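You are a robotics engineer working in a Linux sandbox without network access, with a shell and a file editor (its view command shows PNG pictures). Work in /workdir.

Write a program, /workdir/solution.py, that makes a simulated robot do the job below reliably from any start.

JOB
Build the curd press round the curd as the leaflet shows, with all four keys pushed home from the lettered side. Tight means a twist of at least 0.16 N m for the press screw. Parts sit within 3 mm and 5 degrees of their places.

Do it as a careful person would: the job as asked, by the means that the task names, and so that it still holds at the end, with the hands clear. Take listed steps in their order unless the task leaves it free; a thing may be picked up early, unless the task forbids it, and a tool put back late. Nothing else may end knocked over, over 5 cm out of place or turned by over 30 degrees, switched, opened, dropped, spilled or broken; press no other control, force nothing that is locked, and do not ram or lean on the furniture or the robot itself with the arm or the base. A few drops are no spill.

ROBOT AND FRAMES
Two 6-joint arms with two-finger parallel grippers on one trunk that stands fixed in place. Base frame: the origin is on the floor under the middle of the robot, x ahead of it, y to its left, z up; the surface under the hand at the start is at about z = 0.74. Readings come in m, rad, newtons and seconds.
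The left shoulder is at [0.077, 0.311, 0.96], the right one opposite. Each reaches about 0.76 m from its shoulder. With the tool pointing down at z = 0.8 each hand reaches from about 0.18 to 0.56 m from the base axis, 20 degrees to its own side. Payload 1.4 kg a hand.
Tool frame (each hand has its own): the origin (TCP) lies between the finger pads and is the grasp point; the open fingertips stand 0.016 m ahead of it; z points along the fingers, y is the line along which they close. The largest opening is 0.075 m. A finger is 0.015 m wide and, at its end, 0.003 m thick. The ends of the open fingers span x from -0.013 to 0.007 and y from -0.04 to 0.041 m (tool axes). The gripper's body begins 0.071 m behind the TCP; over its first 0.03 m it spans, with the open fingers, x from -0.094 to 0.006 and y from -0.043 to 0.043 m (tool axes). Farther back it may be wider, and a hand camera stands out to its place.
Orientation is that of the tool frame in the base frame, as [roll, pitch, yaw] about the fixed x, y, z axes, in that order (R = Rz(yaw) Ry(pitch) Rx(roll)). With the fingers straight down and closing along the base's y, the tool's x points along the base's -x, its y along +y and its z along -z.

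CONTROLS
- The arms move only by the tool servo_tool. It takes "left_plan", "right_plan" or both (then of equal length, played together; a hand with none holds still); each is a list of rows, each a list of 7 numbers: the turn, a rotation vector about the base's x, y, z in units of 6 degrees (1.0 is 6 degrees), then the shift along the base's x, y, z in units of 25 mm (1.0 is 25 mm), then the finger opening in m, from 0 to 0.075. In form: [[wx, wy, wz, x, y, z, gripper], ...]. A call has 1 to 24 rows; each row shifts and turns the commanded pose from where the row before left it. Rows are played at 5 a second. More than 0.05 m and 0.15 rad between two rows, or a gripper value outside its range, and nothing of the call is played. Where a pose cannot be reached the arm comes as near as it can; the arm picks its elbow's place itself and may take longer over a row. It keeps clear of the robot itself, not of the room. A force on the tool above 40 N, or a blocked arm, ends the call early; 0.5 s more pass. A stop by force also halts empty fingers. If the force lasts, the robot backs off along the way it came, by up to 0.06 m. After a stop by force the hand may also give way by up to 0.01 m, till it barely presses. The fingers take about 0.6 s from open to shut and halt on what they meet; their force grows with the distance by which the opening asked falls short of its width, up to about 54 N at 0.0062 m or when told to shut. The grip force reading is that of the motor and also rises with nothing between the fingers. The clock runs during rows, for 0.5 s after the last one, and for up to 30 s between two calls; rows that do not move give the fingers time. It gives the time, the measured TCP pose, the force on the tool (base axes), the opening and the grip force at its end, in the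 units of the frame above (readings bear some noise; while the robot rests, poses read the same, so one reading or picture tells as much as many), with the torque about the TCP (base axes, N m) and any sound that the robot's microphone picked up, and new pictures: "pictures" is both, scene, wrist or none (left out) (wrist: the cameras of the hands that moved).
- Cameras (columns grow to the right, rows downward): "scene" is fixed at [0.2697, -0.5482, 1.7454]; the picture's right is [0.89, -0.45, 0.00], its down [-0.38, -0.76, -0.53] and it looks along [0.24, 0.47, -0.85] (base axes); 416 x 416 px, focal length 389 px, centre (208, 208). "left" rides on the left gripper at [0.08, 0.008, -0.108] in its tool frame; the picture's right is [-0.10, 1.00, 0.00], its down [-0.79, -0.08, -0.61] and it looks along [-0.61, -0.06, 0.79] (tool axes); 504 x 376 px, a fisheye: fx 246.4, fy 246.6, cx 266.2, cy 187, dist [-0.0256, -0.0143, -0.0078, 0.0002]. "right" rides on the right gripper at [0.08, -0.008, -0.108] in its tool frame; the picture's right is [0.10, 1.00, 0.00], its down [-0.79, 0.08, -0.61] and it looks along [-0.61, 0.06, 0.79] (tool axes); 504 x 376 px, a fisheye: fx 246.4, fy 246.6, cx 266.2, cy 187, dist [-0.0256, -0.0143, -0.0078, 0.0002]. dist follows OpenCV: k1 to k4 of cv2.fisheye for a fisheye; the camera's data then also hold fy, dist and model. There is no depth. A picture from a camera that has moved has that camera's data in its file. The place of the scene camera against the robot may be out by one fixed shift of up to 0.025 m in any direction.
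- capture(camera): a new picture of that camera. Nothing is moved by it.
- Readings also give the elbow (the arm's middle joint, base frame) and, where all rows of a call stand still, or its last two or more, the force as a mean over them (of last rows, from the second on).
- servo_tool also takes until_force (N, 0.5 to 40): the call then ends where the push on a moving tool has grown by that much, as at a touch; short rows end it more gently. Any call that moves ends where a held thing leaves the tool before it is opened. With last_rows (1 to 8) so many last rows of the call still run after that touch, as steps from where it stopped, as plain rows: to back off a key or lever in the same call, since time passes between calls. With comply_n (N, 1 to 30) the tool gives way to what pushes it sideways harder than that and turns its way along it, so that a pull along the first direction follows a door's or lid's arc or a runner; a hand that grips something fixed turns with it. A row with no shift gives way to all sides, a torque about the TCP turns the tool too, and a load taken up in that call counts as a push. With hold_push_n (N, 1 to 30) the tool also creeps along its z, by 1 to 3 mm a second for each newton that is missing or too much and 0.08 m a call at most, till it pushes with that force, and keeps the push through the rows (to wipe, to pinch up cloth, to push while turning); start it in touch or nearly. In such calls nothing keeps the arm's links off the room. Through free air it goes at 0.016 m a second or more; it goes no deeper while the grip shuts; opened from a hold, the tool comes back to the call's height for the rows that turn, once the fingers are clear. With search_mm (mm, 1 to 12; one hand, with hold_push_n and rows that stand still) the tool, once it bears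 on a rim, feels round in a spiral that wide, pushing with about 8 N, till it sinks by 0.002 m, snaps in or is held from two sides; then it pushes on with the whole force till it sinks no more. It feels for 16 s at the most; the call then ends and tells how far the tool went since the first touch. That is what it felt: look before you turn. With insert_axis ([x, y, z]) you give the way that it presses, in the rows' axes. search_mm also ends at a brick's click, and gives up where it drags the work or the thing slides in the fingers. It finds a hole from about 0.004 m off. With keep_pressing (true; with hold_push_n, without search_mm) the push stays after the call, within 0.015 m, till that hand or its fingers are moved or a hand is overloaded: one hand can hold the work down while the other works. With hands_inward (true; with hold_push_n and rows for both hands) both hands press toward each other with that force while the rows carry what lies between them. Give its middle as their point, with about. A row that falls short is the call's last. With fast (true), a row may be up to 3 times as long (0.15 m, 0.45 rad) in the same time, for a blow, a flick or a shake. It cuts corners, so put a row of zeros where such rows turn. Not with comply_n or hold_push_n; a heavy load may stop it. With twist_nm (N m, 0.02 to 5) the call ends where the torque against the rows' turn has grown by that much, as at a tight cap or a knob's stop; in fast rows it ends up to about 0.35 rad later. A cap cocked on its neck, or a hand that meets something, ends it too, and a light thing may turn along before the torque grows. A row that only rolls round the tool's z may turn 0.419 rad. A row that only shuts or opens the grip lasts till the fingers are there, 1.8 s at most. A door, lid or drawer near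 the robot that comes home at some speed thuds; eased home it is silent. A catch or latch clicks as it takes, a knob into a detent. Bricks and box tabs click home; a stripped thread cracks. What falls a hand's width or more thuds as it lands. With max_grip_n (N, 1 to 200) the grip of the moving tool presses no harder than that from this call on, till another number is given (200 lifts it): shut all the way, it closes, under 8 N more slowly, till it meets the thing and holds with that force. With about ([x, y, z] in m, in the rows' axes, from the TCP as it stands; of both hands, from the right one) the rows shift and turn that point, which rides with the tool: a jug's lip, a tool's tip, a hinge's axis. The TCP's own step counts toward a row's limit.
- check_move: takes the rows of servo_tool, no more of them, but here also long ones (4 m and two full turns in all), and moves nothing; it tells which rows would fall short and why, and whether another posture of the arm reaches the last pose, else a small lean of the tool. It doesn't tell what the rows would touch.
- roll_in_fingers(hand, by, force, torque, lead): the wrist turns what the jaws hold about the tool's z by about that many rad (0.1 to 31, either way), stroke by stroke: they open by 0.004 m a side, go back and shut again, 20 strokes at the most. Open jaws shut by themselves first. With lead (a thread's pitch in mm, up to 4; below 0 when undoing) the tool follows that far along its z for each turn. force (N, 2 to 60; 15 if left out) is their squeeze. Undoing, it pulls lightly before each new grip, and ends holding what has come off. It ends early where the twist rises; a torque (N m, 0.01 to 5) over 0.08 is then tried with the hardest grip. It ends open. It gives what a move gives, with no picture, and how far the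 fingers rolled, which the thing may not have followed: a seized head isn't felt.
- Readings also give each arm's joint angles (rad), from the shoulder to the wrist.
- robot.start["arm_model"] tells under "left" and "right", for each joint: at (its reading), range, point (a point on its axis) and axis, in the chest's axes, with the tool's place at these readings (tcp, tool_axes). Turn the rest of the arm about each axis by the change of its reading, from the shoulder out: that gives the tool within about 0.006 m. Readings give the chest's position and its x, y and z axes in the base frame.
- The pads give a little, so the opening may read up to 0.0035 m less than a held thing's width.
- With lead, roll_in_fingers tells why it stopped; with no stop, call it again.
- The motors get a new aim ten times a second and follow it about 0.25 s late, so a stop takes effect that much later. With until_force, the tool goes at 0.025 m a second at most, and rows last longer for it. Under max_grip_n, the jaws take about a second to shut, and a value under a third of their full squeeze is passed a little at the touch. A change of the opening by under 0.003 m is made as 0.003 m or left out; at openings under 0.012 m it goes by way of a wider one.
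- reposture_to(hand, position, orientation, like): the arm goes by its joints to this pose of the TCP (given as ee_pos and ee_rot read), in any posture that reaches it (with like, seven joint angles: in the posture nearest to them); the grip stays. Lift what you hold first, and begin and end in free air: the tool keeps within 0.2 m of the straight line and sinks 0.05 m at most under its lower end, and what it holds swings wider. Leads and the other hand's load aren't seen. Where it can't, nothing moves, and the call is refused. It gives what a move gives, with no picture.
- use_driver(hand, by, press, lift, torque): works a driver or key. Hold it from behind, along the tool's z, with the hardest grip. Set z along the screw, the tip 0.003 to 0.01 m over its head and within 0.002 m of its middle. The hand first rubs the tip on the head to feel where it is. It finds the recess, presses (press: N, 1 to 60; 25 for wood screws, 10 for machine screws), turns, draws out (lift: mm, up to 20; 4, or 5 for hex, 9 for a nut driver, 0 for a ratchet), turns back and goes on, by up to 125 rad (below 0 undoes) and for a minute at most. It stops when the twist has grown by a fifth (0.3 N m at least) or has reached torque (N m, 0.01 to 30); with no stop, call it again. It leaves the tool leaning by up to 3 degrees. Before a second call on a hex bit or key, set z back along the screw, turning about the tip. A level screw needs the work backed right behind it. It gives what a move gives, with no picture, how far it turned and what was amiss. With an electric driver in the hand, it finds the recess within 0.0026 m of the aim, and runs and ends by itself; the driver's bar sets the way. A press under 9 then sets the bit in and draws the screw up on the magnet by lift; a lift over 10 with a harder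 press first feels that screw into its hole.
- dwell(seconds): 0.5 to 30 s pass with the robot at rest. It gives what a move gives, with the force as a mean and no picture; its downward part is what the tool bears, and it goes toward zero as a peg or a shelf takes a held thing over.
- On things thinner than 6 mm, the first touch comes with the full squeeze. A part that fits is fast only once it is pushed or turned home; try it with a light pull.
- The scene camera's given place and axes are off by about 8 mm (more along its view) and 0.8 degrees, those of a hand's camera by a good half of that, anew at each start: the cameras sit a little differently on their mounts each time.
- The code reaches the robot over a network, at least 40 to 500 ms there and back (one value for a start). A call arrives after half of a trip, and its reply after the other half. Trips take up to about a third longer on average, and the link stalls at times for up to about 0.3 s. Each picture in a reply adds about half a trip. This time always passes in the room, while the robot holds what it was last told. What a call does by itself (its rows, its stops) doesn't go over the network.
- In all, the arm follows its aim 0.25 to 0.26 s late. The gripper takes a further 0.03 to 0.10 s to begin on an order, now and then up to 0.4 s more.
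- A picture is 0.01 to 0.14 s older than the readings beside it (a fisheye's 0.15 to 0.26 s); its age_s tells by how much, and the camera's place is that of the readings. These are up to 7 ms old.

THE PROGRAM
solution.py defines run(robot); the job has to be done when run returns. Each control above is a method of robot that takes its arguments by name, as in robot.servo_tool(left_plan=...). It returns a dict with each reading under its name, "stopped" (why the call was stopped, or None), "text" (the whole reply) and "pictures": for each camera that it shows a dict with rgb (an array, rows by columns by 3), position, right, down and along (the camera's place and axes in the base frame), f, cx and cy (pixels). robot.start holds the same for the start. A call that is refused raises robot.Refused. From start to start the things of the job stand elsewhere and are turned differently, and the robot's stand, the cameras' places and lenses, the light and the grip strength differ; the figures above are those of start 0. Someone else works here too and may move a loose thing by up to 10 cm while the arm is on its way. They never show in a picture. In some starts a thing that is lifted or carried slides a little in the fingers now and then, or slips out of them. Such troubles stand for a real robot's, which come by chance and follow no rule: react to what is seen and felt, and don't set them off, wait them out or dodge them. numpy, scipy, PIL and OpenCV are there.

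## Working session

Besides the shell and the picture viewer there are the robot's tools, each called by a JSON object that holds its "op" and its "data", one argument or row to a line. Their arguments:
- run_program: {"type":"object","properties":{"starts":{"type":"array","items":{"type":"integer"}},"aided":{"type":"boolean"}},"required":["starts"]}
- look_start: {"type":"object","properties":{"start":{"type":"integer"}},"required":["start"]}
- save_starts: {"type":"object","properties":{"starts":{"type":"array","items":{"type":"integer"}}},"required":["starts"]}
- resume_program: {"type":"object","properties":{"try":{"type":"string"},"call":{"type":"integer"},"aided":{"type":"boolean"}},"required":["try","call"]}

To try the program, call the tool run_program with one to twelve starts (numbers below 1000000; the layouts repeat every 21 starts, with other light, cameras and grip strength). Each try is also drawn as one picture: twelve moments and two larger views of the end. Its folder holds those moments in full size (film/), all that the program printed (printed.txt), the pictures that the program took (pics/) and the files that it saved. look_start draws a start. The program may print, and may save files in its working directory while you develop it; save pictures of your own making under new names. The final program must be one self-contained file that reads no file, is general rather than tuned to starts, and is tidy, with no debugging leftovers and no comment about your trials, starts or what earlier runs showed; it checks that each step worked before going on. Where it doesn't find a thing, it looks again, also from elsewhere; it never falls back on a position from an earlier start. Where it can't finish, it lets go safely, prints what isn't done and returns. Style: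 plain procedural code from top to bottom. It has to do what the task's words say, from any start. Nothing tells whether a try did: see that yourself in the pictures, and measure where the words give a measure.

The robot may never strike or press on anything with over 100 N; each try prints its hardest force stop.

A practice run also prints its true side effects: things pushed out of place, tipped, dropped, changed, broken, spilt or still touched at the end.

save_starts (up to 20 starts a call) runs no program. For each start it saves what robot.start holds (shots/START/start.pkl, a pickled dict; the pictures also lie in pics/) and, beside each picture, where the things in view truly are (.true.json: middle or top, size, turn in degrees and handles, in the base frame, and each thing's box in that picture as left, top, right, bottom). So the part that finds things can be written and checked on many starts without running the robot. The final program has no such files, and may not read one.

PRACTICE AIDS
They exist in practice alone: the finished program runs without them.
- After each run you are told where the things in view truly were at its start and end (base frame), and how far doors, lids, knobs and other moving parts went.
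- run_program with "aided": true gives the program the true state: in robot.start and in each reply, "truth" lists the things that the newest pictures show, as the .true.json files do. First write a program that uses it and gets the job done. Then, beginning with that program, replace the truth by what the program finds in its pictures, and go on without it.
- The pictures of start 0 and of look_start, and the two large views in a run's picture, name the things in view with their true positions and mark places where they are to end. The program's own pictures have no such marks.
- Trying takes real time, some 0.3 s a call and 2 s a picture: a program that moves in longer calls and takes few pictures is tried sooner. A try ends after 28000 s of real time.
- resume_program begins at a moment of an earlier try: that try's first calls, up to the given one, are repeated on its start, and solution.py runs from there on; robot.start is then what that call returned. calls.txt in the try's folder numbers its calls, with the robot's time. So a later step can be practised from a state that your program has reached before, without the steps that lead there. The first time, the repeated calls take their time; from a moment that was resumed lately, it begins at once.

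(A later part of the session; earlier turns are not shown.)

```bash
cd /workdir && cat src/f_state.py src/g_find.py
```

```text
# ---------------------------------------------------------------- what is known: a tree of poses and their joint covariance

SKEW = 1.5 * DEG
WOBBLE = 0.35 * DEG


class Node(SimpleNamespace):
    """A pose in the tree; it equals only itself."""
    __eq__, __hash__ = object.__eq__, object.__hash__


def spread(turns, shifts, axes=np.eye(3)):
    """The covariance of a pose known within turns (degrees) and shifts (mm) along the axes."""
    R = np.kron(np.eye(2), axes[:3, :3])
    return R @ np.diag(np.r_[np.ones(3) * turns * DEG, np.ones(3) * shifts * MM] ** 2) @ R.T


def add_node(parent, local, covariance, **more):
    first = len(job.covariance)
    job.covariance = np.pad(job.covariance, (0, len(covariance)))
    job.covariance[first:, first:] = covariance
    job.nodes.append(Node(parent=parent, local=local, slot=slice(first, len(job.covariance)), errors=None, **more))
    return job.nodes[-1]


def add_arm(name):
    """An arm hangs on a shoulder and carries a camera; each of its joints reads off by a fixed and a changing angle."""
    side = SIDE[name]
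    shoulder = add_node(None, frame([0.06, 0.3 * side, 0.96], rx(0.3 * DEG * side) @ ry(-0.7 * DEG)), spread(0.5, 3))
    arm = add_node(shoulder, None, np.diag(np.repeat([SKEW, WOBBLE], 6) ** 2), name=name, side=side, held=None, view=None,
                   command=None, opening=WIDE, read=np.zeros(6), play=np.zeros(6))
    arm.errors = np.zeros(12)
    arm.camera = add_node(arm, nominal_mount(side), spread(0.5, 4.5))
    return arm


def attach(thing, parent, local, covariance):
    """Forget all that was known of where a thing is, and put it anew on a parent (None: the room)."""
    job.covariance[thing.slot] = job.covariance[:, thing.slot] = 0
    job.covariance[thing.slot, thing.slot] = covariance
    thing.parent, thing.local = parent, local


def loosen(thing, covariance):
    job.covariance[thing.slot, thing.slot] += covariance


def true_joints(arm, q):
    return q + arm.errors[:6] + arm.errors[6:]


def pose_of(node):
    if node is None:
        return np.eye(4)
    return pose_of(node.parent) @ (node.local if node.errors is None else chain(node.side, true_joints(node, node.q))[2])


def lever(offset):
    """What a nudge of a rigid body amounts to at a point that lies off its origin."""
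    M = np.eye(6)
    M[3:, :3] = np.cross(np.eye(3), offset).T
    return M


def joint_jacobian(side, q):
    axes, points, T = chain(side, q)
    return np.swapaxes(np.concatenate([axes, np.cross(axes, T[..., None, :3, 3] - points)], -1), -1, -2)


def sensitivity(node, point):
    """How each unknown nudges a node, taken at a point that rides with it."""
    J = np.zeros((6, len(job.covariance)))
    while node is not None:
        own = lever(point - pose_of(node)[:3, 3]) @ np.kron(np.eye(2), pose_of(node.parent)[:3, :3])
        J[:, node.slot] = own if node.errors is None else np.tile(own @ joint_jacobian(node.side, true_joints(node, node.q)), 2)
        node = node.parent
    return J


def relation(node, other, point=None):
    """The sensitivity and the covariance of a node's pose relative to another."""
    point = pose_of(node)[:3, 3] if point is None else point
    H = sensitivity(node, point) - sensitivity(other, point)
    return H, H @ job.covariance @ H.T


def learn(H, before, off, after):
    """Take in that a relation, known within before, has turned out to be off by off, within after."""
    gain = job.covariance @ H.T @ np.linalg.inv(before)
    job.covariance -= gain @ (before - after) @ gain.T
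    job.covariance = (job.covariance + job.covariance.T) / 2
    change = gain @ off
    for node in job.nodes:
        if node.errors is not None:
            node.errors = node.errors + change[node.slot]
        elif node.local is not None:
            node.local = nudged(node.local, change[node.slot])


def age_wobble(arm):
    """What was learnt of the changing part of an arm's errors fades as its posture changes."""
    keep = np.exp(-0.5 * (norm(arm.q - arm.q_seen) / 0.8) ** 2 - 0.008 * (norm(arm.q - arm.q_seen) > 0.002))
    rows = np.arange(arm.slot.start + 6, arm.slot.stop)
    arm.errors[6:] *= keep
    job.covariance[rows] *= keep
    job.covariance[:, rows] *= keep
    job.covariance[rows, rows] += (1 - keep ** 2) * WOBBLE ** 2
    arm.q_seen = arm.q


def take_readings(reply):
    """The joints' angles are what the motors read, less backlash and flexing. An arm without a command is commanded to where it is."""
    for arm in job.arms:
        tool = frame(reply[arm.name + "_ee_pos"], Rotation.from_euler("xyz", reply[arm.name + "_ee_rot"]).as_matrix())
        read = joints_for(arm.side, shifted(tool, -np.array([0.06, 0.3 * arm.side, 0.96])))
        if np.isnan(read).any():
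            read = np.delete(reply[arm.name + "_joint angles"], 2)
        if arm.command is None:
            arm.command, arm.slack = read, np.zeros(6)
        arm.play = np.where(np.abs(read - arm.read) < 0.01, np.clip(arm.play + (read - arm.read) / 0.001, -1, 1), arm.slack)
        arm.read, arm.q = read, read - arm.play * JOINT_BACKLASH - (arm.command - read) * JOINT_FLEX
        arm.width, arm.twist = reply[arm.name + "_gripper_width"], reply[arm.name + "_ft_torque"][2]


# ---------------------------------------------------------------- seeing things

def take_view(arm, picture):
    age_wobble(arm)
    arm.view = make_view(picture)
    other = other_arm(arm)
    arm.view.camera, arm.view.screens = arm.camera, arm_solids(other, other.q, other.width)
    mask_gripper(arm.view, arm)


def edges_only(points, tangents, weights):
    return SimpleNamespace(points=points, tangents=tangents, weights=weights, bevels=0 * points, boxes=np.zeros((0, 2, 3)), tubes=[])


def find_camera(arm, picture):
    """Learn how the camera sits on the gripper from the outline of the fingers."""
    fingers = shape([block(1, 1, -200, -199)], lines=[pair for line in finger_outlines(arm) for pair in zip(line, line[1:])])
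    view, tool = make_view(picture), pose_of(arm)
    view.pose = pose_of(arm.camera)
    H, before = relation(arm, arm.camera)
    before += spread(0.4, [0.3, 0.3, 0.6], tool)
    found = locate(view, fingers, tool, np.linalg.inv(before), reach=24)
    learn(H, before, gap(tool, found.pose), np.linalg.inv(found.info))


def is_known(node):
    return node is None or node in job.arms or (node.local is not None and is_known(node.parent))


def known_things():
    return [thing for thing in job.things if is_known(thing)]


def in_the_way(thing, view):
    """The other things, with their poses, that may hide a part of this one."""
    points = carry(pose_of(thing), thinned(thing.form.points, 80))
    others = [(other.form, pose_of(other)) for other in known_things() if other is not thing] + view.screens
    return [(form, T) for form, T in others
            if hidden_by(np.array([[form.low, form.high]]), carry(inv(T), view.pose[:3, 3]), carry(inv(T), points), 8 * MM).any()]


def expectation(view, thing, point):
    """The relation of a thing to a camera, with what no picture can tell added to its covariance."""
    H, covariance = relation(thing, view.camera, point)
    sight = point - view.pose[:3, 3]
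    covariance += spread(0.15, 0.1 + 0.7 * norm(sight))
    covariance[3:, 3:] += np.outer(sight, sight) * 0.003 ** 2
    return H, covariance


def doubt_in_pixels(view, covariance, T, point):
    """How far a point that rides with a pose may be from where it is expected in a picture."""
    sight = point - view.pose[:3, 3]
    across = (np.eye(3) - np.outer(unit(sight), unit(sight))) @ lever(point - T[:3, 3])[3:]
    return np.sqrt(np.linalg.eigvalsh(across @ covariance @ across.T)[-1]) / norm(sight) * view.focal[0]


def get_bearings(view):
    """Learn roughly where a camera is from all the things at rest that it sees, taken as one."""
    view.pose = pose_of(view.camera)
    seen = []
    for thing in known_things():
        T = pose_of(thing)
        if thing.parent not in job.arms and is_clear(view, pixels(view, carry(inv(view.pose) @ T, thing.form.points[::5]))).any():
            points, tangents, weights = outline(view, thing.form, T, in_the_way(thing, view))
            seen.append((weights @ drawn(view, T, points, tangents)[2], thing, carry(T, points), tangents @ T[:3, :3].T, weights))
    if sum(item[0] for item in seen) < 150:
        return
    anchor = max(seen, key=lambda item: item[0])[1]
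    points, tangents, weights = (np.concatenate([item[i] for item in seen]) for i in (2, 3, 4))
    T, thin = frame(points.mean(0)), len(points) // 700 + 1
    H, before = expectation(view, anchor, T[:3, 3])
    doubt = doubt_in_pixels(view, before, T, T[:3, 3])
    if doubt > 1.5:
        scene = edges_only(points[::thin] - T[:3, 3], tangents[::thin] * thin, weights[::thin])
        found = locate(view, scene, T, np.linalg.inv(before), reach=min(30, 6 + 3 * doubt))
        if found.score > 0.3:
            seen_to = np.linalg.inv(np.linalg.inv(found.info - np.linalg.inv(before) + firmness(30, 300)) + spread(0.3, 0.8))
            after = np.linalg.inv(np.linalg.inv(before) + seen_to)
            learn(H, before, gap(T, found.pose), after)


def sighting(view, thing):
    """Fit a thing in a picture, near where it is believed to be."""
    view.pose, T = pose_of(view.camera), pose_of(thing)
    H, before = expectation(view, thing, T[:3, 3])
    doubt = doubt_in_pixels(view, before, T, carry(T, middle_of(thing.form)))
    others = in_the_way(thing, view)
    if doubt > 2:
        found = locate(view, thing.form, T, np.linalg.inv(before), others, min(30, 3 + 2 * doubt))
    else:
        found = fit(view, thing.form, T, np.linalg.inv(before), others, (3, 2, 1.5, 1.0, 0.7))
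    found.lesson = H, before, gap(T, found.pose), np.linalg.inv(found.info)
    return found


# ---------------------------------------------------------------- finding things

# Each colour in log(red / green), log(green / blue) and log brightness: its mean, its scatter, and how the first two go with the third.
COLOURS = {
    "pale": ((0.15, 0.32, 5.11), (0.045, 0.07, 0.28), (-0.22, -0.35)),
    "oak": ((0.32, 0.56, 4.69), (0.065, 0.11, 0.45), (-0.26, -0.24)),
    "walnut": ((0.45, 0.45, 4.13), (0.11, 0.12, 0.5), (-0.14, -0.09)),
    "white": ((0.05, 0.12, 5.25), (0.04, 0.05, 0.26), (-0.1, -0.26)),
    "red": ((0.82, 0.29, 4.31), (0.16, 0.11, 0.4), (-0.22, -0.18)),
    "blue": ((-0.2, -0.16, 4.62), (0.14, 0.11, 0.4), (-0.06, 0.05)),
    "brass": ((0.3, 1.1, 4.52), (0.09, 0.22, 0.4), (-0.29, -0.42)),
    "black": ((0.09, 0.13, 3.9), (0.07, 0.09, 0.45), (0.0, -0.05)),
    "green": ((-0.21, 0.18, 5.02), (0.07, 0.06, 0.4), (0.15, -0.15))}
PASSES_FOR = {"pale": {"oak": 0.4, "white": 0.8}, "oak": {"pale": 0.5, "walnut": 0.4}, "walnut": {"oak": 0.25, "red": 0.2}, "white": {"pale": 0.1}}


def likeness(rgb, colour):
    """How much pixels look like a colour, from 0 to 1."""
    logs = np.log(np.asarray(rgb, np.float32) + 12)
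    a, b, bright = logs[..., 0] - logs[..., 1], logs[..., 1] - logs[..., 2], logs.mean(-1)
    odds = {}
    for name, (mean, scatter, slope) in COLOURS.items():
        c = bright - mean[2]
        square = ((a - mean[0] - slope[0] * c) / scatter[0]) ** 2 + ((b - mean[1] - slope[1] * c) / scatter[1]) ** 2 + (c / scatter[2]) ** 2
        odds[name] = (1 + square / 12) ** -7.5 / float(np.prod(scatter)) ** 0.5
    return sum(odds[name] * share for name, share in {colour: 1.0, **PASSES_FOR.get(colour, {})}.items()) / sum(odds.values())


def colour_match(view, thing, T):
    """How well the colour of a thing shows on its visible faces."""
    skin = thinned(thing.form.skin, 400)
    if thing in job.trays:
        rim = thing.kind.form.points[thing.kind.form.points[:, 2] > -0.1 * MM]
        inner, outer = (pixels(view, carry(inv(view.pose) @ T, rim * scale)) for scale in (0.95, 1.09))
        both = is_clear(view, inner) & is_clear(view, outer)
        return float(np.mean(likeness(sample(view.rgb, inner), "pale") * likeness(sample(view.rgb, outer), "green") * both) / max(both.mean(), 0.1))
    skin = skin[skin[:, 2] > 46 * MM] if thing.form is SCREW else skin
    for form, place in [(thing.form, T)] + in_the_way(thing, view):
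        skin = skin[~hidden_by(form.boxes, carry(inv(place), view.pose[:3, 3]), carry(inv(place) @ T, skin), 0)]
    uv = pixels(view, carry(inv(view.pose) @ T, skin))
    uv = uv[is_clear(view, uv)]
    return float(likeness(sample(view.rgb, uv), thing.kind.colour).mean()) if len(uv) else 0.0


def silhouette(form, R, level):
    """Points round the outline, seen from above, of what reaches up to level, from the shape's middle; and their outward directions."""
    area = np.zeros((1000, 1000), np.uint8)
    boxes = (corners_of(form.boxes) - middle_of(form)) @ R.T
    for corners in boxes[boxes[..., 2].max(1) - boxes[..., 2].min() >= level * MM]:
        cv2.fillConvexPoly(area, cv2.convexHull(np.round(corners[:, :2] * 2000 + 500).astype(np.int32)), 1)
    ring = max(cv2.findContours(area, cv2.RETR_EXTERNAL, cv2.CHAIN_APPROX_NONE)[0], key=len)[:, 0]
    along = np.roll(ring, -3, 0) - np.roll(ring, 3, 0)
    some = np.linspace(0, len(ring), 36, endpoint=False).astype(int) + len(ring) // 72
    return (ring[some] - 500) / 2000, np.arctan2(along[some, 0], -along[some, 1])


def accounted_for(view):
    """Where a picture shows the room beyond the table, or parts that are already known."""
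    covered = np.zeros_like(view.clear)
    green = cv2.morphologyEx((likeness(view.rgb, "green") > 0.7).astype(np.uint8), cv2.MORPH_OPEN, np.ones((5, 5)))
    patches = [p for p in cv2.findContours(green, cv2.RETR_EXTERNAL, cv2.CHAIN_APPROX_SIMPLE)[0] if cv2.contourArea(p) > 2500]
    if patches:
        table = cv2.fillConvexPoly(covered.copy(), cv2.convexHull(np.vstack(patches)), 1)
        covered = 1 - cv2.dilate(table, np.ones((25, 25)))
    for form, T in [(thing.form, pose_of(thing)) for thing in known_things() if thing not in job.trays] + cleats():
        for box in form.boxes:
            points = carry(inv(view.pose) @ T, np.stack(np.meshgrid(*np.linspace(*box, 3).T), -1).reshape(-1, 3))
            if points[:, 2].min() > 0:
                cv2.fillConvexPoly(covered, cv2.convexHull(np.round(pixels(view, points)).astype(np.int32)), 1)
    return covered


def top_view(view, plane, cell, colour):
    """For a grid of points on a level: how much an edge shows there in each of twelve directions, and how much a colour."""
    uv = pixels(view, carry(inv(view.pose), plane))
    clear = (cv2.erode(is_clear(view, uv).astype(np.uint8), np.ones((3, 3))) > 0) & (sample(view.taken, uv) == 0)
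    rgb = sample(cv2.GaussianBlur(view.rgb, (0, 0), max(0.5, 0.3 * cell / MM)), uv).astype(np.float32)
    channels = cv2.transform(rgb, MIX)
    channels /= cv2.GaussianBlur(channels[..., 0], (0, 0), 2.0)[..., None] + 40
    du, dv = (cv2.Scharr(channels, -1, *order, scale=1 / 32) for order in ((1, 0), (0, 1)))
    cosine, sine = (du * du - dv * dv).sum(-1), (2 * du * dv).sum(-1)
    strength = np.hypot(cosine, sine) + (0.6 * EDGE_FLOOR) ** 2
    edges = [np.maximum(cosine * float(np.cos(2 * a)) + sine * float(np.sin(2 * a)), 0) / strength for a in np.arange(12) * np.pi / 12]
    return [np.where(clear, cv2.blur(edge ** 3, (3, 3)), 0.2) for edge in edges], np.where(clear, likeness(rgb, colour), 0.3)


def guesses(view, kind, R, levels, period, region, count):
    """The places within region where a top view of the picture looks most like a kind of part lying as R."""
    size = norm(kind.form.high - kind.form.low)
    cell = float(np.clip(size / 60, 1.5 * MM, 5 * MM))
    rim = int(size / 2 / cell) + 4
    xs, ys = (np.arange(a - rim * cell, b + rim * cell, cell) for a, b in zip(*region))
    yaws = np.arange(0, period, np.clip(4 * cell / size / DEG, 3, 10)) * DEG
    merit = np.zeros((len(yaws), (len(ys) - 2 * rim) // 2, (len(xs) - 2 * rim) // 2), np.float32)

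    def at(image, offset):
        j, i = rim + np.round(offset).astype(int)
        return image[i::2, j::2][:merit.shape[1], :merit.shape[2]]

    for level in levels:
        plane = np.stack(np.broadcast_arrays(xs[None], ys[:, None], (TABLE + TRAY) / 2 + level * MM), -1)
        edges, colour = top_view(view, plane, cell, kind.colour)
        points, outward = silhouette(kind.form, R, level)
        for total, yaw in zip(merit, yaws):
            for point, a in zip(points @ rz(yaw)[:2, :2].T / cell, outward + yaw):
                step = 2 * np.array([np.cos(a), np.sin(a)])
                total += at(edges[round(a / np.pi * 12) % 12], point) + 0.6 * at(colour, point - step) - 0.4 * at(colour, point + step)
    found = []
    for _ in range(count):
        k, i, j = np.unravel_index(merit.argmax(), merit.shape)
        point = plane[rim + 2 * i, rim + 2 * j]
        sight = point - view.pose[:3, 3]
        point = point + sight / sight[2] * (ground(point[None])[0] - (TABLE + TRAY) / 2) * (size < 0.28)
        found.append((merit[k, i, j] / len(levels), frame(point, rz(yaws[k]) @ R) @ frame(-middle_of(kind.form))))
        merit[np.abs(wrap(yaws - yaws[k], period * DEG)) < 20 * DEG, max(0, i - 2):i + 3, max(0, j - 2):j + 3] = 0
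    return found


def ground(points):
    """The height of the table or tray under points."""
    height = np.full(len(points), TABLE)
    for tray in job.trays:
        if tray.local is not None:
            height[(np.abs(carry(inv(tray.local), points))[:, :2] <= tray.form.high[:2]).all(1)] = TRAY
    return height


def settled(thing, T):
    """The pose in which a thing comes to rest from T, and how closely that is known."""
    form = thing.form
    if thing in job.trays or form is BASE:
        return frame([*T[:2, 3], TABLE + 45 * MM if form is BASE else TRAY], rz(yaw_of(T))), (0.2, 0.5)
    body = np.vstack([form.points, form.skin])
    centre = -8 * MM * Y if "key" in thing.name else 44 * MM * Z if form is SCREW else middle_of(form)
    for _ in range(3):
        points = carry(T, body)
        need = ground(points) - points[:, 2]
        arms = (points - carry(T, centre))[need > need.max() - 20 * MM]
        need = need[need > need.max() - 20 * MM]
        some = slice(None, None, max(1, len(need) // 250))
        tilt_x, tilt_y, rise = linprog([0, 0, 1], -np.column_stack([arms[:, 1], -arms[:, 0], np.ones(len(arms))])[some], -need[some],
                                       bounds=[(-0.12, 0.12)] * 2 + [(None, None)]).x
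        T = shifted(pivot(carry(T, centre), [tilt_x, tilt_y, 0]) @ T, rise * Z)
        if np.hypot(tilt_x, tilt_y) < 0.01:
            break
    heights = ground(np.vstack([carry(T, body) + 3 * MM * way for way in (X, -X, Y, -Y)]))
    return T, (5, 2.5) if np.ptp(heights) > 0 or form is SCREW else (1.5, 0.7) if "key" in thing.name else (0.4, 0.5)


def pad_at_rest(T):
    """The pad is alike at both ends and all round: its top is taken to be up, or toward the robot if it lies."""
    R = FLAT if abs(T[2, 2]) > 0.7 else rz(np.arctan2(T[0, 2], -T[1, 2]) % np.pi - np.pi) @ ON_SIDE
    middle = carry(T, middle_of(PAD))
    return frame([*middle[:2], ground(middle[None])[0] + 9.3 * MM], R) @ frame(-middle_of(PAD))


def lay(thing, T, yaw_doubt=4, place_doubt=5):
    """Believe that a thing lies at rest about at T."""
    T, (tilt_doubt, height_doubt) = settled(thing, pad_at_rest(T) if thing.form is PAD else T)
    M = lever(T[:3, 3] - carry(T, middle_of(thing.form)))
    attach(thing, None, T, M @ spread([tilt_doubt, tilt_doubt, yaw_doubt], [place_doubt, place_doubt, height_doubt]) @ M.T)


def overlaps(thing, T):
    """Whether a thing at T would share its room with another part."""
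    points = carry(T, thinned(thing.form.skin, 200))
    return any(inside(carry(inv(pose_of(other)), points), other.form.boxes).mean() > 0.12
               for other in known_things() if other is not thing and other not in job.trays and other.form is not HOLDER)


def evidence(view, thing, found):
    """How well a fit bears out that the thing is there, from 0 to 1, and how much that counts."""
    whole = SimpleNamespace(**{**vars(view), "clear": np.ones_like(view.clear)})
    points, tangents, weights = outline(whole, thing.form, found.pose)
    if found.length < 25:
        return 0.0, 0.0
    share = found.length / max(found.length, weights @ drawn(view, found.pose, points, tangents)[2])
    sharpness = min(1.0, 0.3 / norm(found.pose[:3, 3] - view.pose[:3, 3]))
    return found.score * min(1.0, 0.4 + colour_match(view, thing, found.pose)) - 0.003 * found.strain, (share * sharpness) ** 2


def verdict(marks):
    score, weight = np.array(marks).T
    return (score @ weight + 0.03) / (weight.sum() + 0.15)


def find(thing, views, region, least=0.37, count=6):
    """Search the views for a thing where it last was and within region; if it gets at least that mark, learn its pose."""
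    options = [] if thing.local is None else [(np.inf, pose_of(thing), views[0])]
    parent, local, thing.local = thing.parent, thing.local, None
    for view in views:
        view.pose = pose_of(view.camera)
        view.taken = accounted_for(view)
        for rest in thing.kind.rests:
            options += [(merit, T, view) for merit, T in guesses(view, thing.kind, *rest, region, count)]
    best, tried = (0.0, None), []
    for _, T, view in sorted(options, key=lambda o: -o[0]):
        if len(tried) >= 2 * count or any(norm(gap(T, U)[3:]) < 4 * MM and norm(gap(T, U)[:3]) < 6 * DEG for U in tried):
            continue
        lay(thing, T)
        if overlaps(thing, thing.local):
            continue
        tried.append(T)
        found = sighting(view, thing)
        marks = [evidence(view, thing, found)]
        if marks[0][0] < max(0.3, best[0] - 0.1):
            continue
        lay(thing, found.pose, 1.5, 1.5)
        marks += [evidence(other, thing, sighting(other, thing)) for other in views if other is not view]
        if verdict(marks) > best[0] and not overlaps(thing, thing.local):
            best = verdict(marks), thing.local
    thing.mark = best[0]
    if best[0] < least:
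        attach(thing, parent, local, spread(2, 2))
        return False
    lay(thing, best[1], 2, 2)
    for view in views:
        observe(view, thing)
    thing.lost, thing.seat = False, None
    return True


def credible(found):
    return found.score > 0.45 and found.length > 30 and found.strain < 40


def observe(view, thing):
    """Learn from a picture where a thing is, if it shows about where it is believed to be."""
    found = sighting(view, thing)
    if credible(found):
        learn(*found.lesson)


def keep_view(arm):
    """The arm's newest picture, with its camera's pose as an unknown of its own, so that it stays of use."""
    view, here = arm.view, pose_of(arm.camera)
    view.camera = add_node(None, here, np.zeros((6, 6)))
    copy = np.eye(len(job.covariance))
    copy[view.camera.slot] = sensitivity(arm.camera, here[:3, 3])
    job.covariance = copy @ job.covariance @ copy.T
    return view


def add_thing(name, side=0):
    job.things.append(add_node(None, None, np.zeros((6, 6)), name=name, kind=KINDS[name], form=KINDS[name].form, seat=None,
                               lost=True, confirmed=False, side=side, detours=0, misses=[], stopovers=[]))
    return job.things[-1]


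def find_tray(arm, tray, views):
    """Find a tray by its outline and its racked parts together, and then each of these parts in its rack."""
    racks = [(name, frame(np.array(place) * MM, R)) for name, place, R in RACKS[arm.name]]
    tray.form = laden(tray.kind.form, [(KINDS[name].form, T) for name, T in racks])
    found = any(find(tray, [view], side_region(arm, 0.3, 0.62, 0.15, 0.5)) for view in views)
    for view in views * found:
        get_bearings(view)
        observe(view, tray)
    tray.form = tray.kind.form
    if found:
        parts = [add_thing(name, arm.side) for name, _ in racks]
        for part, (_, T) in zip(parts, racks):
            attach(part, tray, T, spread([0.6, 0.6, 0.8], [1.2, 1.2, 0.4]))
            part.lost = False
        for part, view in itertools.product(parts, views):
            observe(view, part)
    return found


def side_region(arm, near=0.24, far=0.68, inner=0.0, outer=0.6):
    return (near, min(inner * arm.side, outer * arm.side)), (far, max(inner * arm.side, outer * arm.side))


def keyhole_signs(view, base):
    """For each keyhole that a picture could show: its side of the base, how much it shows there (-1 to 1), and how much that counts."""
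    view.pose, T, signs = pose_of(view.camera), pose_of(base), []
    eye = carry(inv(T), view.pose[:3, 3])
    for end, side in itertools.product(BOTH, BOTH):
        hole = np.array([100 * end, 65 * side, -18.7]) * MM
        patch = hole + np.array([[[x + dx, 0, dz] for dx in (-2, 0, 2) for dz in (-2, 0, 2)] for x in (0, -11, 11)]) * MM
        uv = pixels(view, carry(inv(view.pose) @ T, patch))
        size = 9 * MM * side * unit(eye - hole)[1] / norm(eye - hole) * view.focal[0]
        hidden = any(hidden_by(form.boxes, carry(inv(U), view.pose[:3, 3]), carry(inv(U) @ T, hole[None]), 4 * MM)[0] for form, U in in_the_way(base, view))
        if size > 2.5 and is_clear(view, uv).all() and not hidden:
            light = sample(view.rgb, uv).mean((1, 2)) + 3
            signs.append((side, np.clip((0.85 - light[0] / light[1:].min()) / 0.15, -1, 1), size - 2))
    return signs
```

```bash
cd /workdir && cat dev/hook.py && ls runs | tail -15 && grep -E "PRINT|EXAMINE|STOPPED|fits False" runs/026_start39/log.txt | cut -c1-200
```

```text
# ================================================================ DEV HOOK
import os, sys, pickle, time, types, glob, traceback, json
np.set_printoptions(precision=2, suppress=True, linewidth=200)
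_m = types.ModuleType('solmod'); _m.Node = Node; Node.__module__ = 'solmod'; sys.modules['solmod'] = _m
D = SimpleNamespace(calls=0, t=0.0, log=open('log.txt', 'w', buffering=1), step=0, skip=0, t0=time.time(), start=int(os.getcwd().split('start')[-1]), notes=[])
D.cfg = json.load(open('/workdir/dev/cfg.json'))
os.makedirs('v', exist_ok=True); TRIES = D.cfg.get('tries', 10)
_STATIC = {**{('kind', n): k for n, k in KINDS.items()}, **{('form', n): k.form for n, k in KINDS.items()}}
def say(*a): print_(f'{D.calls:4d} {D.t:6.1f}', *a, file=D.log)
print_ = print
def print(*a):
    say('PRINT', *a)
    if 'not finished' in str(a[0]): print_(f'[{D.calls}]', *a)
class _P(pickle.Pickler):
    def persistent_id(self, o):
        if o is job.robot or isinstance(o, SimpleNamespace) and hasattr(o, 'slopes'): return ('none', '')
        for k, v in _STATIC.items():
            if o is v: return k
class _U(pickle.Unpickler):
    def persistent_load(self, k): return _STATIC.get(tuple(k))
def checkpoint(tag):
    say('CHECKPOINT', tag)
    with open(f'ck_{D.calls:04d}.pkl', 'wb') as f: _P(f).dump((D.t, D.calls, D.step, vars(job)))
class _R:
    def __init__(s, r): s.r = r; s.start = r.start; s.Refused = r.Refused
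    def __getattr__(s, n):
        def f(**k):
            D.calls += 1
            r = getattr(s.r, n)(**k); D.t = r.get('time', D.t); D.last = r
            if r.get('stopped'): say('STOPPED', r['stopped'])
            for line in r.get('text', '').split('\n'):
                if 'sound' in line or 'heard' in line or 'short' in line or 'note' in line: say('TEXT', line)
            if n == 'capture': D.pic = r['pictures'][k['camera']]
            return r
        return f
_begin, _survey, _install, _parts, _lettered, _follow, _track, _look, _bear, _put, _take, _plan, _find, _setf, _run, _sits, _poke, _isin, _tighten, _roll, _insert = (
    begin, survey, install, parts, find_lettered_side, follow, track, look, bear, put, take, plan_move, find, set_fingers, run, sits, poke, is_in, tighten, roll, insert)
_NAMES = {'base': 'press base', 'plate': 'drain plate', 'curd': 'curd block', 'side board': 'grooved board', 'follower': 'press follower', 'pad': 'thrust pad',
          'upright': 'press upright', 'beam': 'press beam', 'screw': 'press screw'}
D.truth = {}; D.thing = None
def _wanted(step):
    todo = D.cfg.get('steps', {}).get(str(D.start), D.cfg.get('default'))
    if todo is None or step == 1: return True
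    if step > max(todo): raise Trouble('dev stop')
    return step in todo
def begin(robot):
    _begin(_R(robot)); job.memo = {}
    if robot.start['time'] > 0:
        best = None
        for f in sorted(glob.glob(f'/workdir/runs/{D.cfg["from"]}_start{D.start}/ck_*.pkl')):
            c = _U(open(f, 'rb')).load()
            e = abs(c[0] - robot.start['time']) / 5 + 20 * (np.abs(c[3]['arms'][0].read - job.arms[0].read).max() + np.abs(c[3]['arms'][1].read - job.arms[1].read).max())
            if best is None or e < least: best, least, which = c, e, f
        say('resume from', which, least, robot.start['time'], best[0])
        r = job.robot; D.t, D.calls, D.skip, state = best
        vars(job).update(state); job.robot = r; take_readings(robot.start); say('RESUMED')
        vars(job).setdefault('berth', BERTH); vars(job).setdefault('in_the_way', None); vars(job).setdefault('tight', False)
        for t in job.things:
            for k, v in dict(awkward=False, origin=pose_of(t) if is_known(t) else None, confirmed=False, detours=0, misses=[]).items(): vars(t).setdefault(k, v)
            if t.seat: vars(t.seat).setdefault('drop', 0)
def survey():
    if not D.skip: _survey()
def parts(name):
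    if name not in job.memo: job.memo[name] = _parts(name)
    return job.memo[name]
def find_lettered_side():
    _lettered(); say('LETTERED yaw', round(yaw_of(job.base.local) / DEG))
_keyh, _setbase, _recheck, _examine = keyhole_signs, set_base, recheck, examine
def keyhole_signs(view, base):
    r = _keyh(view, base); say('signs', np.round(r, 1).tolist()); return r
def set_base():
    return D.skip > 1 or _setbase()
_ORDER = {'base': 1, 'plate': 2, 'curd': 3, 'side board': 4, 'end board': 6, 'follower': 8, 'pad': 9, 'upright': 10, 'long key': 12, 'beam': 14, 'short key': 15, 'screw': 17}
D.done = []
def install(thing, seats):
    if thing not in D.done:
        D.step = _ORDER[thing.name] + sum(t.name == thing.name for t in D.done); D.done.append(thing); thing.seats = seats
        if D.step < D.skip or not _wanted(D.step): return
    say('=====', D.step, thing.name); checkpoint('install'); t = D.t; D.thing = thing
    try: _install(thing, seats)
    finally: D.notes.append(f'{thing.name[:2]}{D.t - t:.0f}')
def recheck(key):
    if key in job.built and (D.skip < 18 or job.tight):
        D.thing = key; say('===== recheck', key.name); _recheck(key); say('recheck', rel(key, moved_seat(key.seat, key.seat.way * key.seat.rest)))
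def examine(arm, thing, seat):
    say('EXAMINE'); return _examine(arm, thing, seat)
def put(arm, seat):
    checkpoint('put'); D.seat = seat; _put(arm, seat)
def poke(key):
    checkpoint('poke'); D.seat = moved_seat(key.seat, key.seat.way * key.seat.rest); _poke(key)
def plan_move(thing, seats):
    P = _plan(thing, seats); T = pose_of(thing) @ P.grasp.tool[0]
    say('plan', thing.name, P.arm.name, round(P.mark, 2), 'direct' if P.seat in seats else 'staging', 'pt', carry(P.grasp.gripped[0], PAD_POINT * Z) / MM,
        'lean', round(np.arccos(-T[2, 2]) / DEG), 'skew', round(norm(gap(P.grasp.tool[0], P.grasp.gripped[0])[:3]) / DEG), 'seat', (seat_pose(P.seat)[:3, 3] / MM).round())
    return P
def follow(arm, path, pace=1.0):
    try: _follow(arm, path, pace)
    finally:
        e = gap(tool_at(arm, path[-1]), tool_at(arm, arm.q))
        say('move', arm.name[0], 'at', pose_of(arm)[:3, 3].round(3) * 1000, 'len', round(norm(gap(*tool_at(arm, path[[0, -1]]))[3:]) / MM), 'err', (e[3:] / MM).round(1), 'w', round(arm.width / MM, 1))
def set_fingers(arm, opening, **o):
    q = arm.q; _setf(arm, opening, **o); say('fingers', arm.name[0], round(opening / MM, 1), '->', round(arm.width / MM, 1), 'F', D.last[arm.name + '_gripper_force'], 'moved', (gap(tool_at(arm, q), pose_of(arm))[3:] / MM).round(1))
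def rel(thing, seat):
    e = gap(seat_pose(seat) @ frame(seat.foot), pose_of(thing) @ frame(seat.foot)); R = pose_of(seat.on)[:3, :3].T
    return f'foot {(R @ e[3:] / MM).round(1)} rot {(R @ e[:3] / DEG).round(1)}'
def bear(arm, point, *stages):
    thing = arm.held; _bear(arm, point, *stages); seat = getattr(D, 'seat', None)
    if seat is None: return
    toe = pose_of(seat.on)[:3, :3].T @ (carry(pose_of(thing), seat.toe) - carry(seat_pose(seat), seat.toe)) / MM
    say(' ', sys._getframe(1).f_code.co_name, len(stages), rel(thing, seat), f'toe {toe.round(1)}' * bool(np.allclose(point, seat.toe)), 'F', (pose_of(seat.on)[:3, :3].T @ (stages[-1][1] * np.ones(3))).round(1))
def sits(thing, seat):
    b = rel(thing, seat); D.ag = []; r = _sits(thing, seat); say('fits', r, b, np.round(D.ag, 2), '->', rel(thing, seat)); return r
_agree = agreement
def agreement(thing, T):
    r = _agree(thing, T); D.ag.append(r); return r
def is_in(thing, seat):
    r = _isin(thing, seat); say('is_in', r, rel(thing, seat)); return r
def track(view, thing):
    T = inv(pose_of(view.camera)) @ pose_of(thing); f = sighting(view, thing); r = _track(view, thing)
    view.pose = pose_of(view.camera); e = gap(view.pose @ T @ frame(middle_of(thing.form)), pose_of(thing) @ frame(middle_of(thing.form)))
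    if thing is D.thing or thing is job.base or (f.length > 60 and (not r or norm(e[3:]) > 1.5 * MM)):
        D.seen.append(f'{thing.name[:6]}{"" if r else "!"} {f.score:.2f}/{f.length:.0f}/{f.strain:.0f} d{norm(e[3:]) / MM:.1f},{norm(e[:3]) / DEG:.1f}')
    return r
def draw(view, name):
    view.pose = pose_of(view.camera); im = cv2.resize(view.rgb, None, fx=2, fy=2, interpolation=cv2.INTER_CUBIC)
    for t in known_things():
        p, _, _ = outline(view, t.form, pose_of(t), in_the_way(t, view))
        for u, v in ((pixels(view, carry(inv(view.pose) @ pose_of(t), p)) + .5) * 2).astype(int):
            im[v, u] = (255, 0, 255) if t.parent in job.arms else (0, 255, 255)
    cv2.imwrite(f'v/{D.calls:04d}{name}.jpg', im[:620, :, ::-1], [cv2.IMWRITE_JPEG_QUALITY, 92, cv2.IMWRITE_JPEG_SAMPLING_FACTOR, cv2.IMWRITE_JPEG_SAMPLING_FACTOR_444])
def _truth_line(thing):
    L = D.last.get('truth') or []
    for t in L:
        if t['name'] == 'press base': D.tbase = t
    if thing is None or not is_known(thing) or not hasattr(D, 'tbase') or not is_known(job.base): return ''
    B = pose_of(job.base); mid = carry(pose_of(thing), middle_of(thing.form))
    ts = [t for t in L if t['name'] == _NAMES.get(thing.name, thing.name)]
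    if not ts: return 'T?'
    t = min(ts, key=lambda t: norm(np.array(t['centre']) - mid))
    if thing is job.base or norm(mid - B[:3, 3]) > 0.22: return f'T d{((np.array(t["centre"]) - mid) / MM).round()} tilt {t["tilt"]} yaw {t["yaw"]}'
    true = (B[:3, :3].T @ (np.array(t['centre']) - D.tbase['centre'])) / MM - [0, 0, 22.5]
    return f'T {true.round(1)} est {(carry(inv(B), mid) / MM).round(1)} tilt {t["tilt"]} yaw {t["yaw"] - D.tbase["yaw"]}'
def look(arm, *things):
    D.seen = []
    if D.cfg.get('states'):
        with open(f'v/{D.calls + 1:04d}.pkl', 'wb') as f: _P(f).dump((D.t, D.calls, D.step, vars(job)))
    r = _look(arm, *things); say('look', arm.name[0], ' | '.join(D.seen), _truth_line(D.thing) if 'truth' in D.last else ''); draw(arm.view, arm.name[0])
    if arm.held is not None: say('   in hand', (arm.held.local[:3, 3] / MM).round(1), (turn_of(arm.held.local[:3, :3] @ D.__dict__.get('R0', np.eye(3)).T) / DEG).round(1))
    return r
def take(arm, thing, grasp):
    D.R0 = inv(grasp.gripped[0])[:3, :3]; _take(arm, thing, grasp)
def find(thing, views, region, least=0.37, count=6):
    r = _find(thing, views, region, least, count); say('find', thing.name, r, round(thing.mark, 2), r and (carry(pose_of(thing), middle_of(thing.form)) / MM).round()); return r
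def run(robot):
    try: _run(robot)
    except Exception:
        say(traceback.format_exc()); print_(traceback.format_exc()[-600:])
    print_(' '.join(D.notes), f'calls {D.calls} t {D.t:.0f} real {time.time() - D.t0:.0f}')
TIGHT = D.cfg.get('tight', TIGHT); STROKES = D.cfg.get('strokes', STROKES)
def tighten(screw):
    if D.step == 18 and D.cfg.get('tight'): return True
    D.step = 18; _wanted(D.step); say('=====', D.step, 'tighten'); checkpoint('tighten'); D.thing = screw; return _tighten(screw)
def roll(arm, screw, R, end):
    a = roll_of(arm, R); _roll(arm, screw, R, end); L = D.last
    say('roll', round(a / DEG), round(end / DEG), round(roll_of(arm, R) / DEG, 1), 'w', round(arm.width / MM, 1), 'g', L[arm.name + '_gripper_force'], 'ft', L[arm.name + '_ft_torque'], L[arm.name + '_contact_force'], 'h', round(over_pad(screw) / MM, 1))
    D.n = getattr(D, 'n', 0) + (arm.twist > 0.13)
    if D.cfg.get('tight') and D.n > 40: raise Trouble('dev stop')
    if D.cfg.get('tight') and arm.twist > 0.13 and end > a: look(other_arm(arm), job.base); say('   truth', [(t['name'][-5:], t['centre'], t['yaw']) for t in D.last.get('truth', []) if t['name'] in ('press base', 'press screw', 'thrust pad', 'press follower', 'press beam')])
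023_start6
024_start11
025_start11
026_start0
026_start1
026_start23
026_start27
026_start29
026_start30
026_start35
026_start39
026_start4
026_start40
026_start5
026_start7
 131  310.2 STOPPED stopped in row 5 (left hand): the held thing left the tool; the commanded pose is now the measured one
 133  313.7 PRINT Trying again: the side board slipped out of the fingers
 186  438.9 PRINT Trying again: the end board lies otherwise than was thought
 191  453.9 PRINT Trying again: the end board lies otherwise than was thought
 235  576.2 PRINT Trying again: the end board lies otherwise than was thought
 239  591.5 PRINT Trying again: the end board is not where it was
 285  710.1 PRINT Trying again: the follower is not where it was
 327  837.5 PRINT Trying again: the pad is not where it was
 429 1088.3 PRINT Trying again: the upright is not where it was
 508 1262.6 fits False foot [-0.6 -1.1  0.9] rot [ 1.5 -8.7  0.7] [] -> foot [-0.6 -1.1  0.9] rot [ 1.5 -8.7  0.7]
 508 1262.6 PRINT Trying again: the long key has not gone home
 860 2080.9 STOPPED stopped in row 5 (left hand): the held thing left the tool; the commanded pose is now the measured one
```

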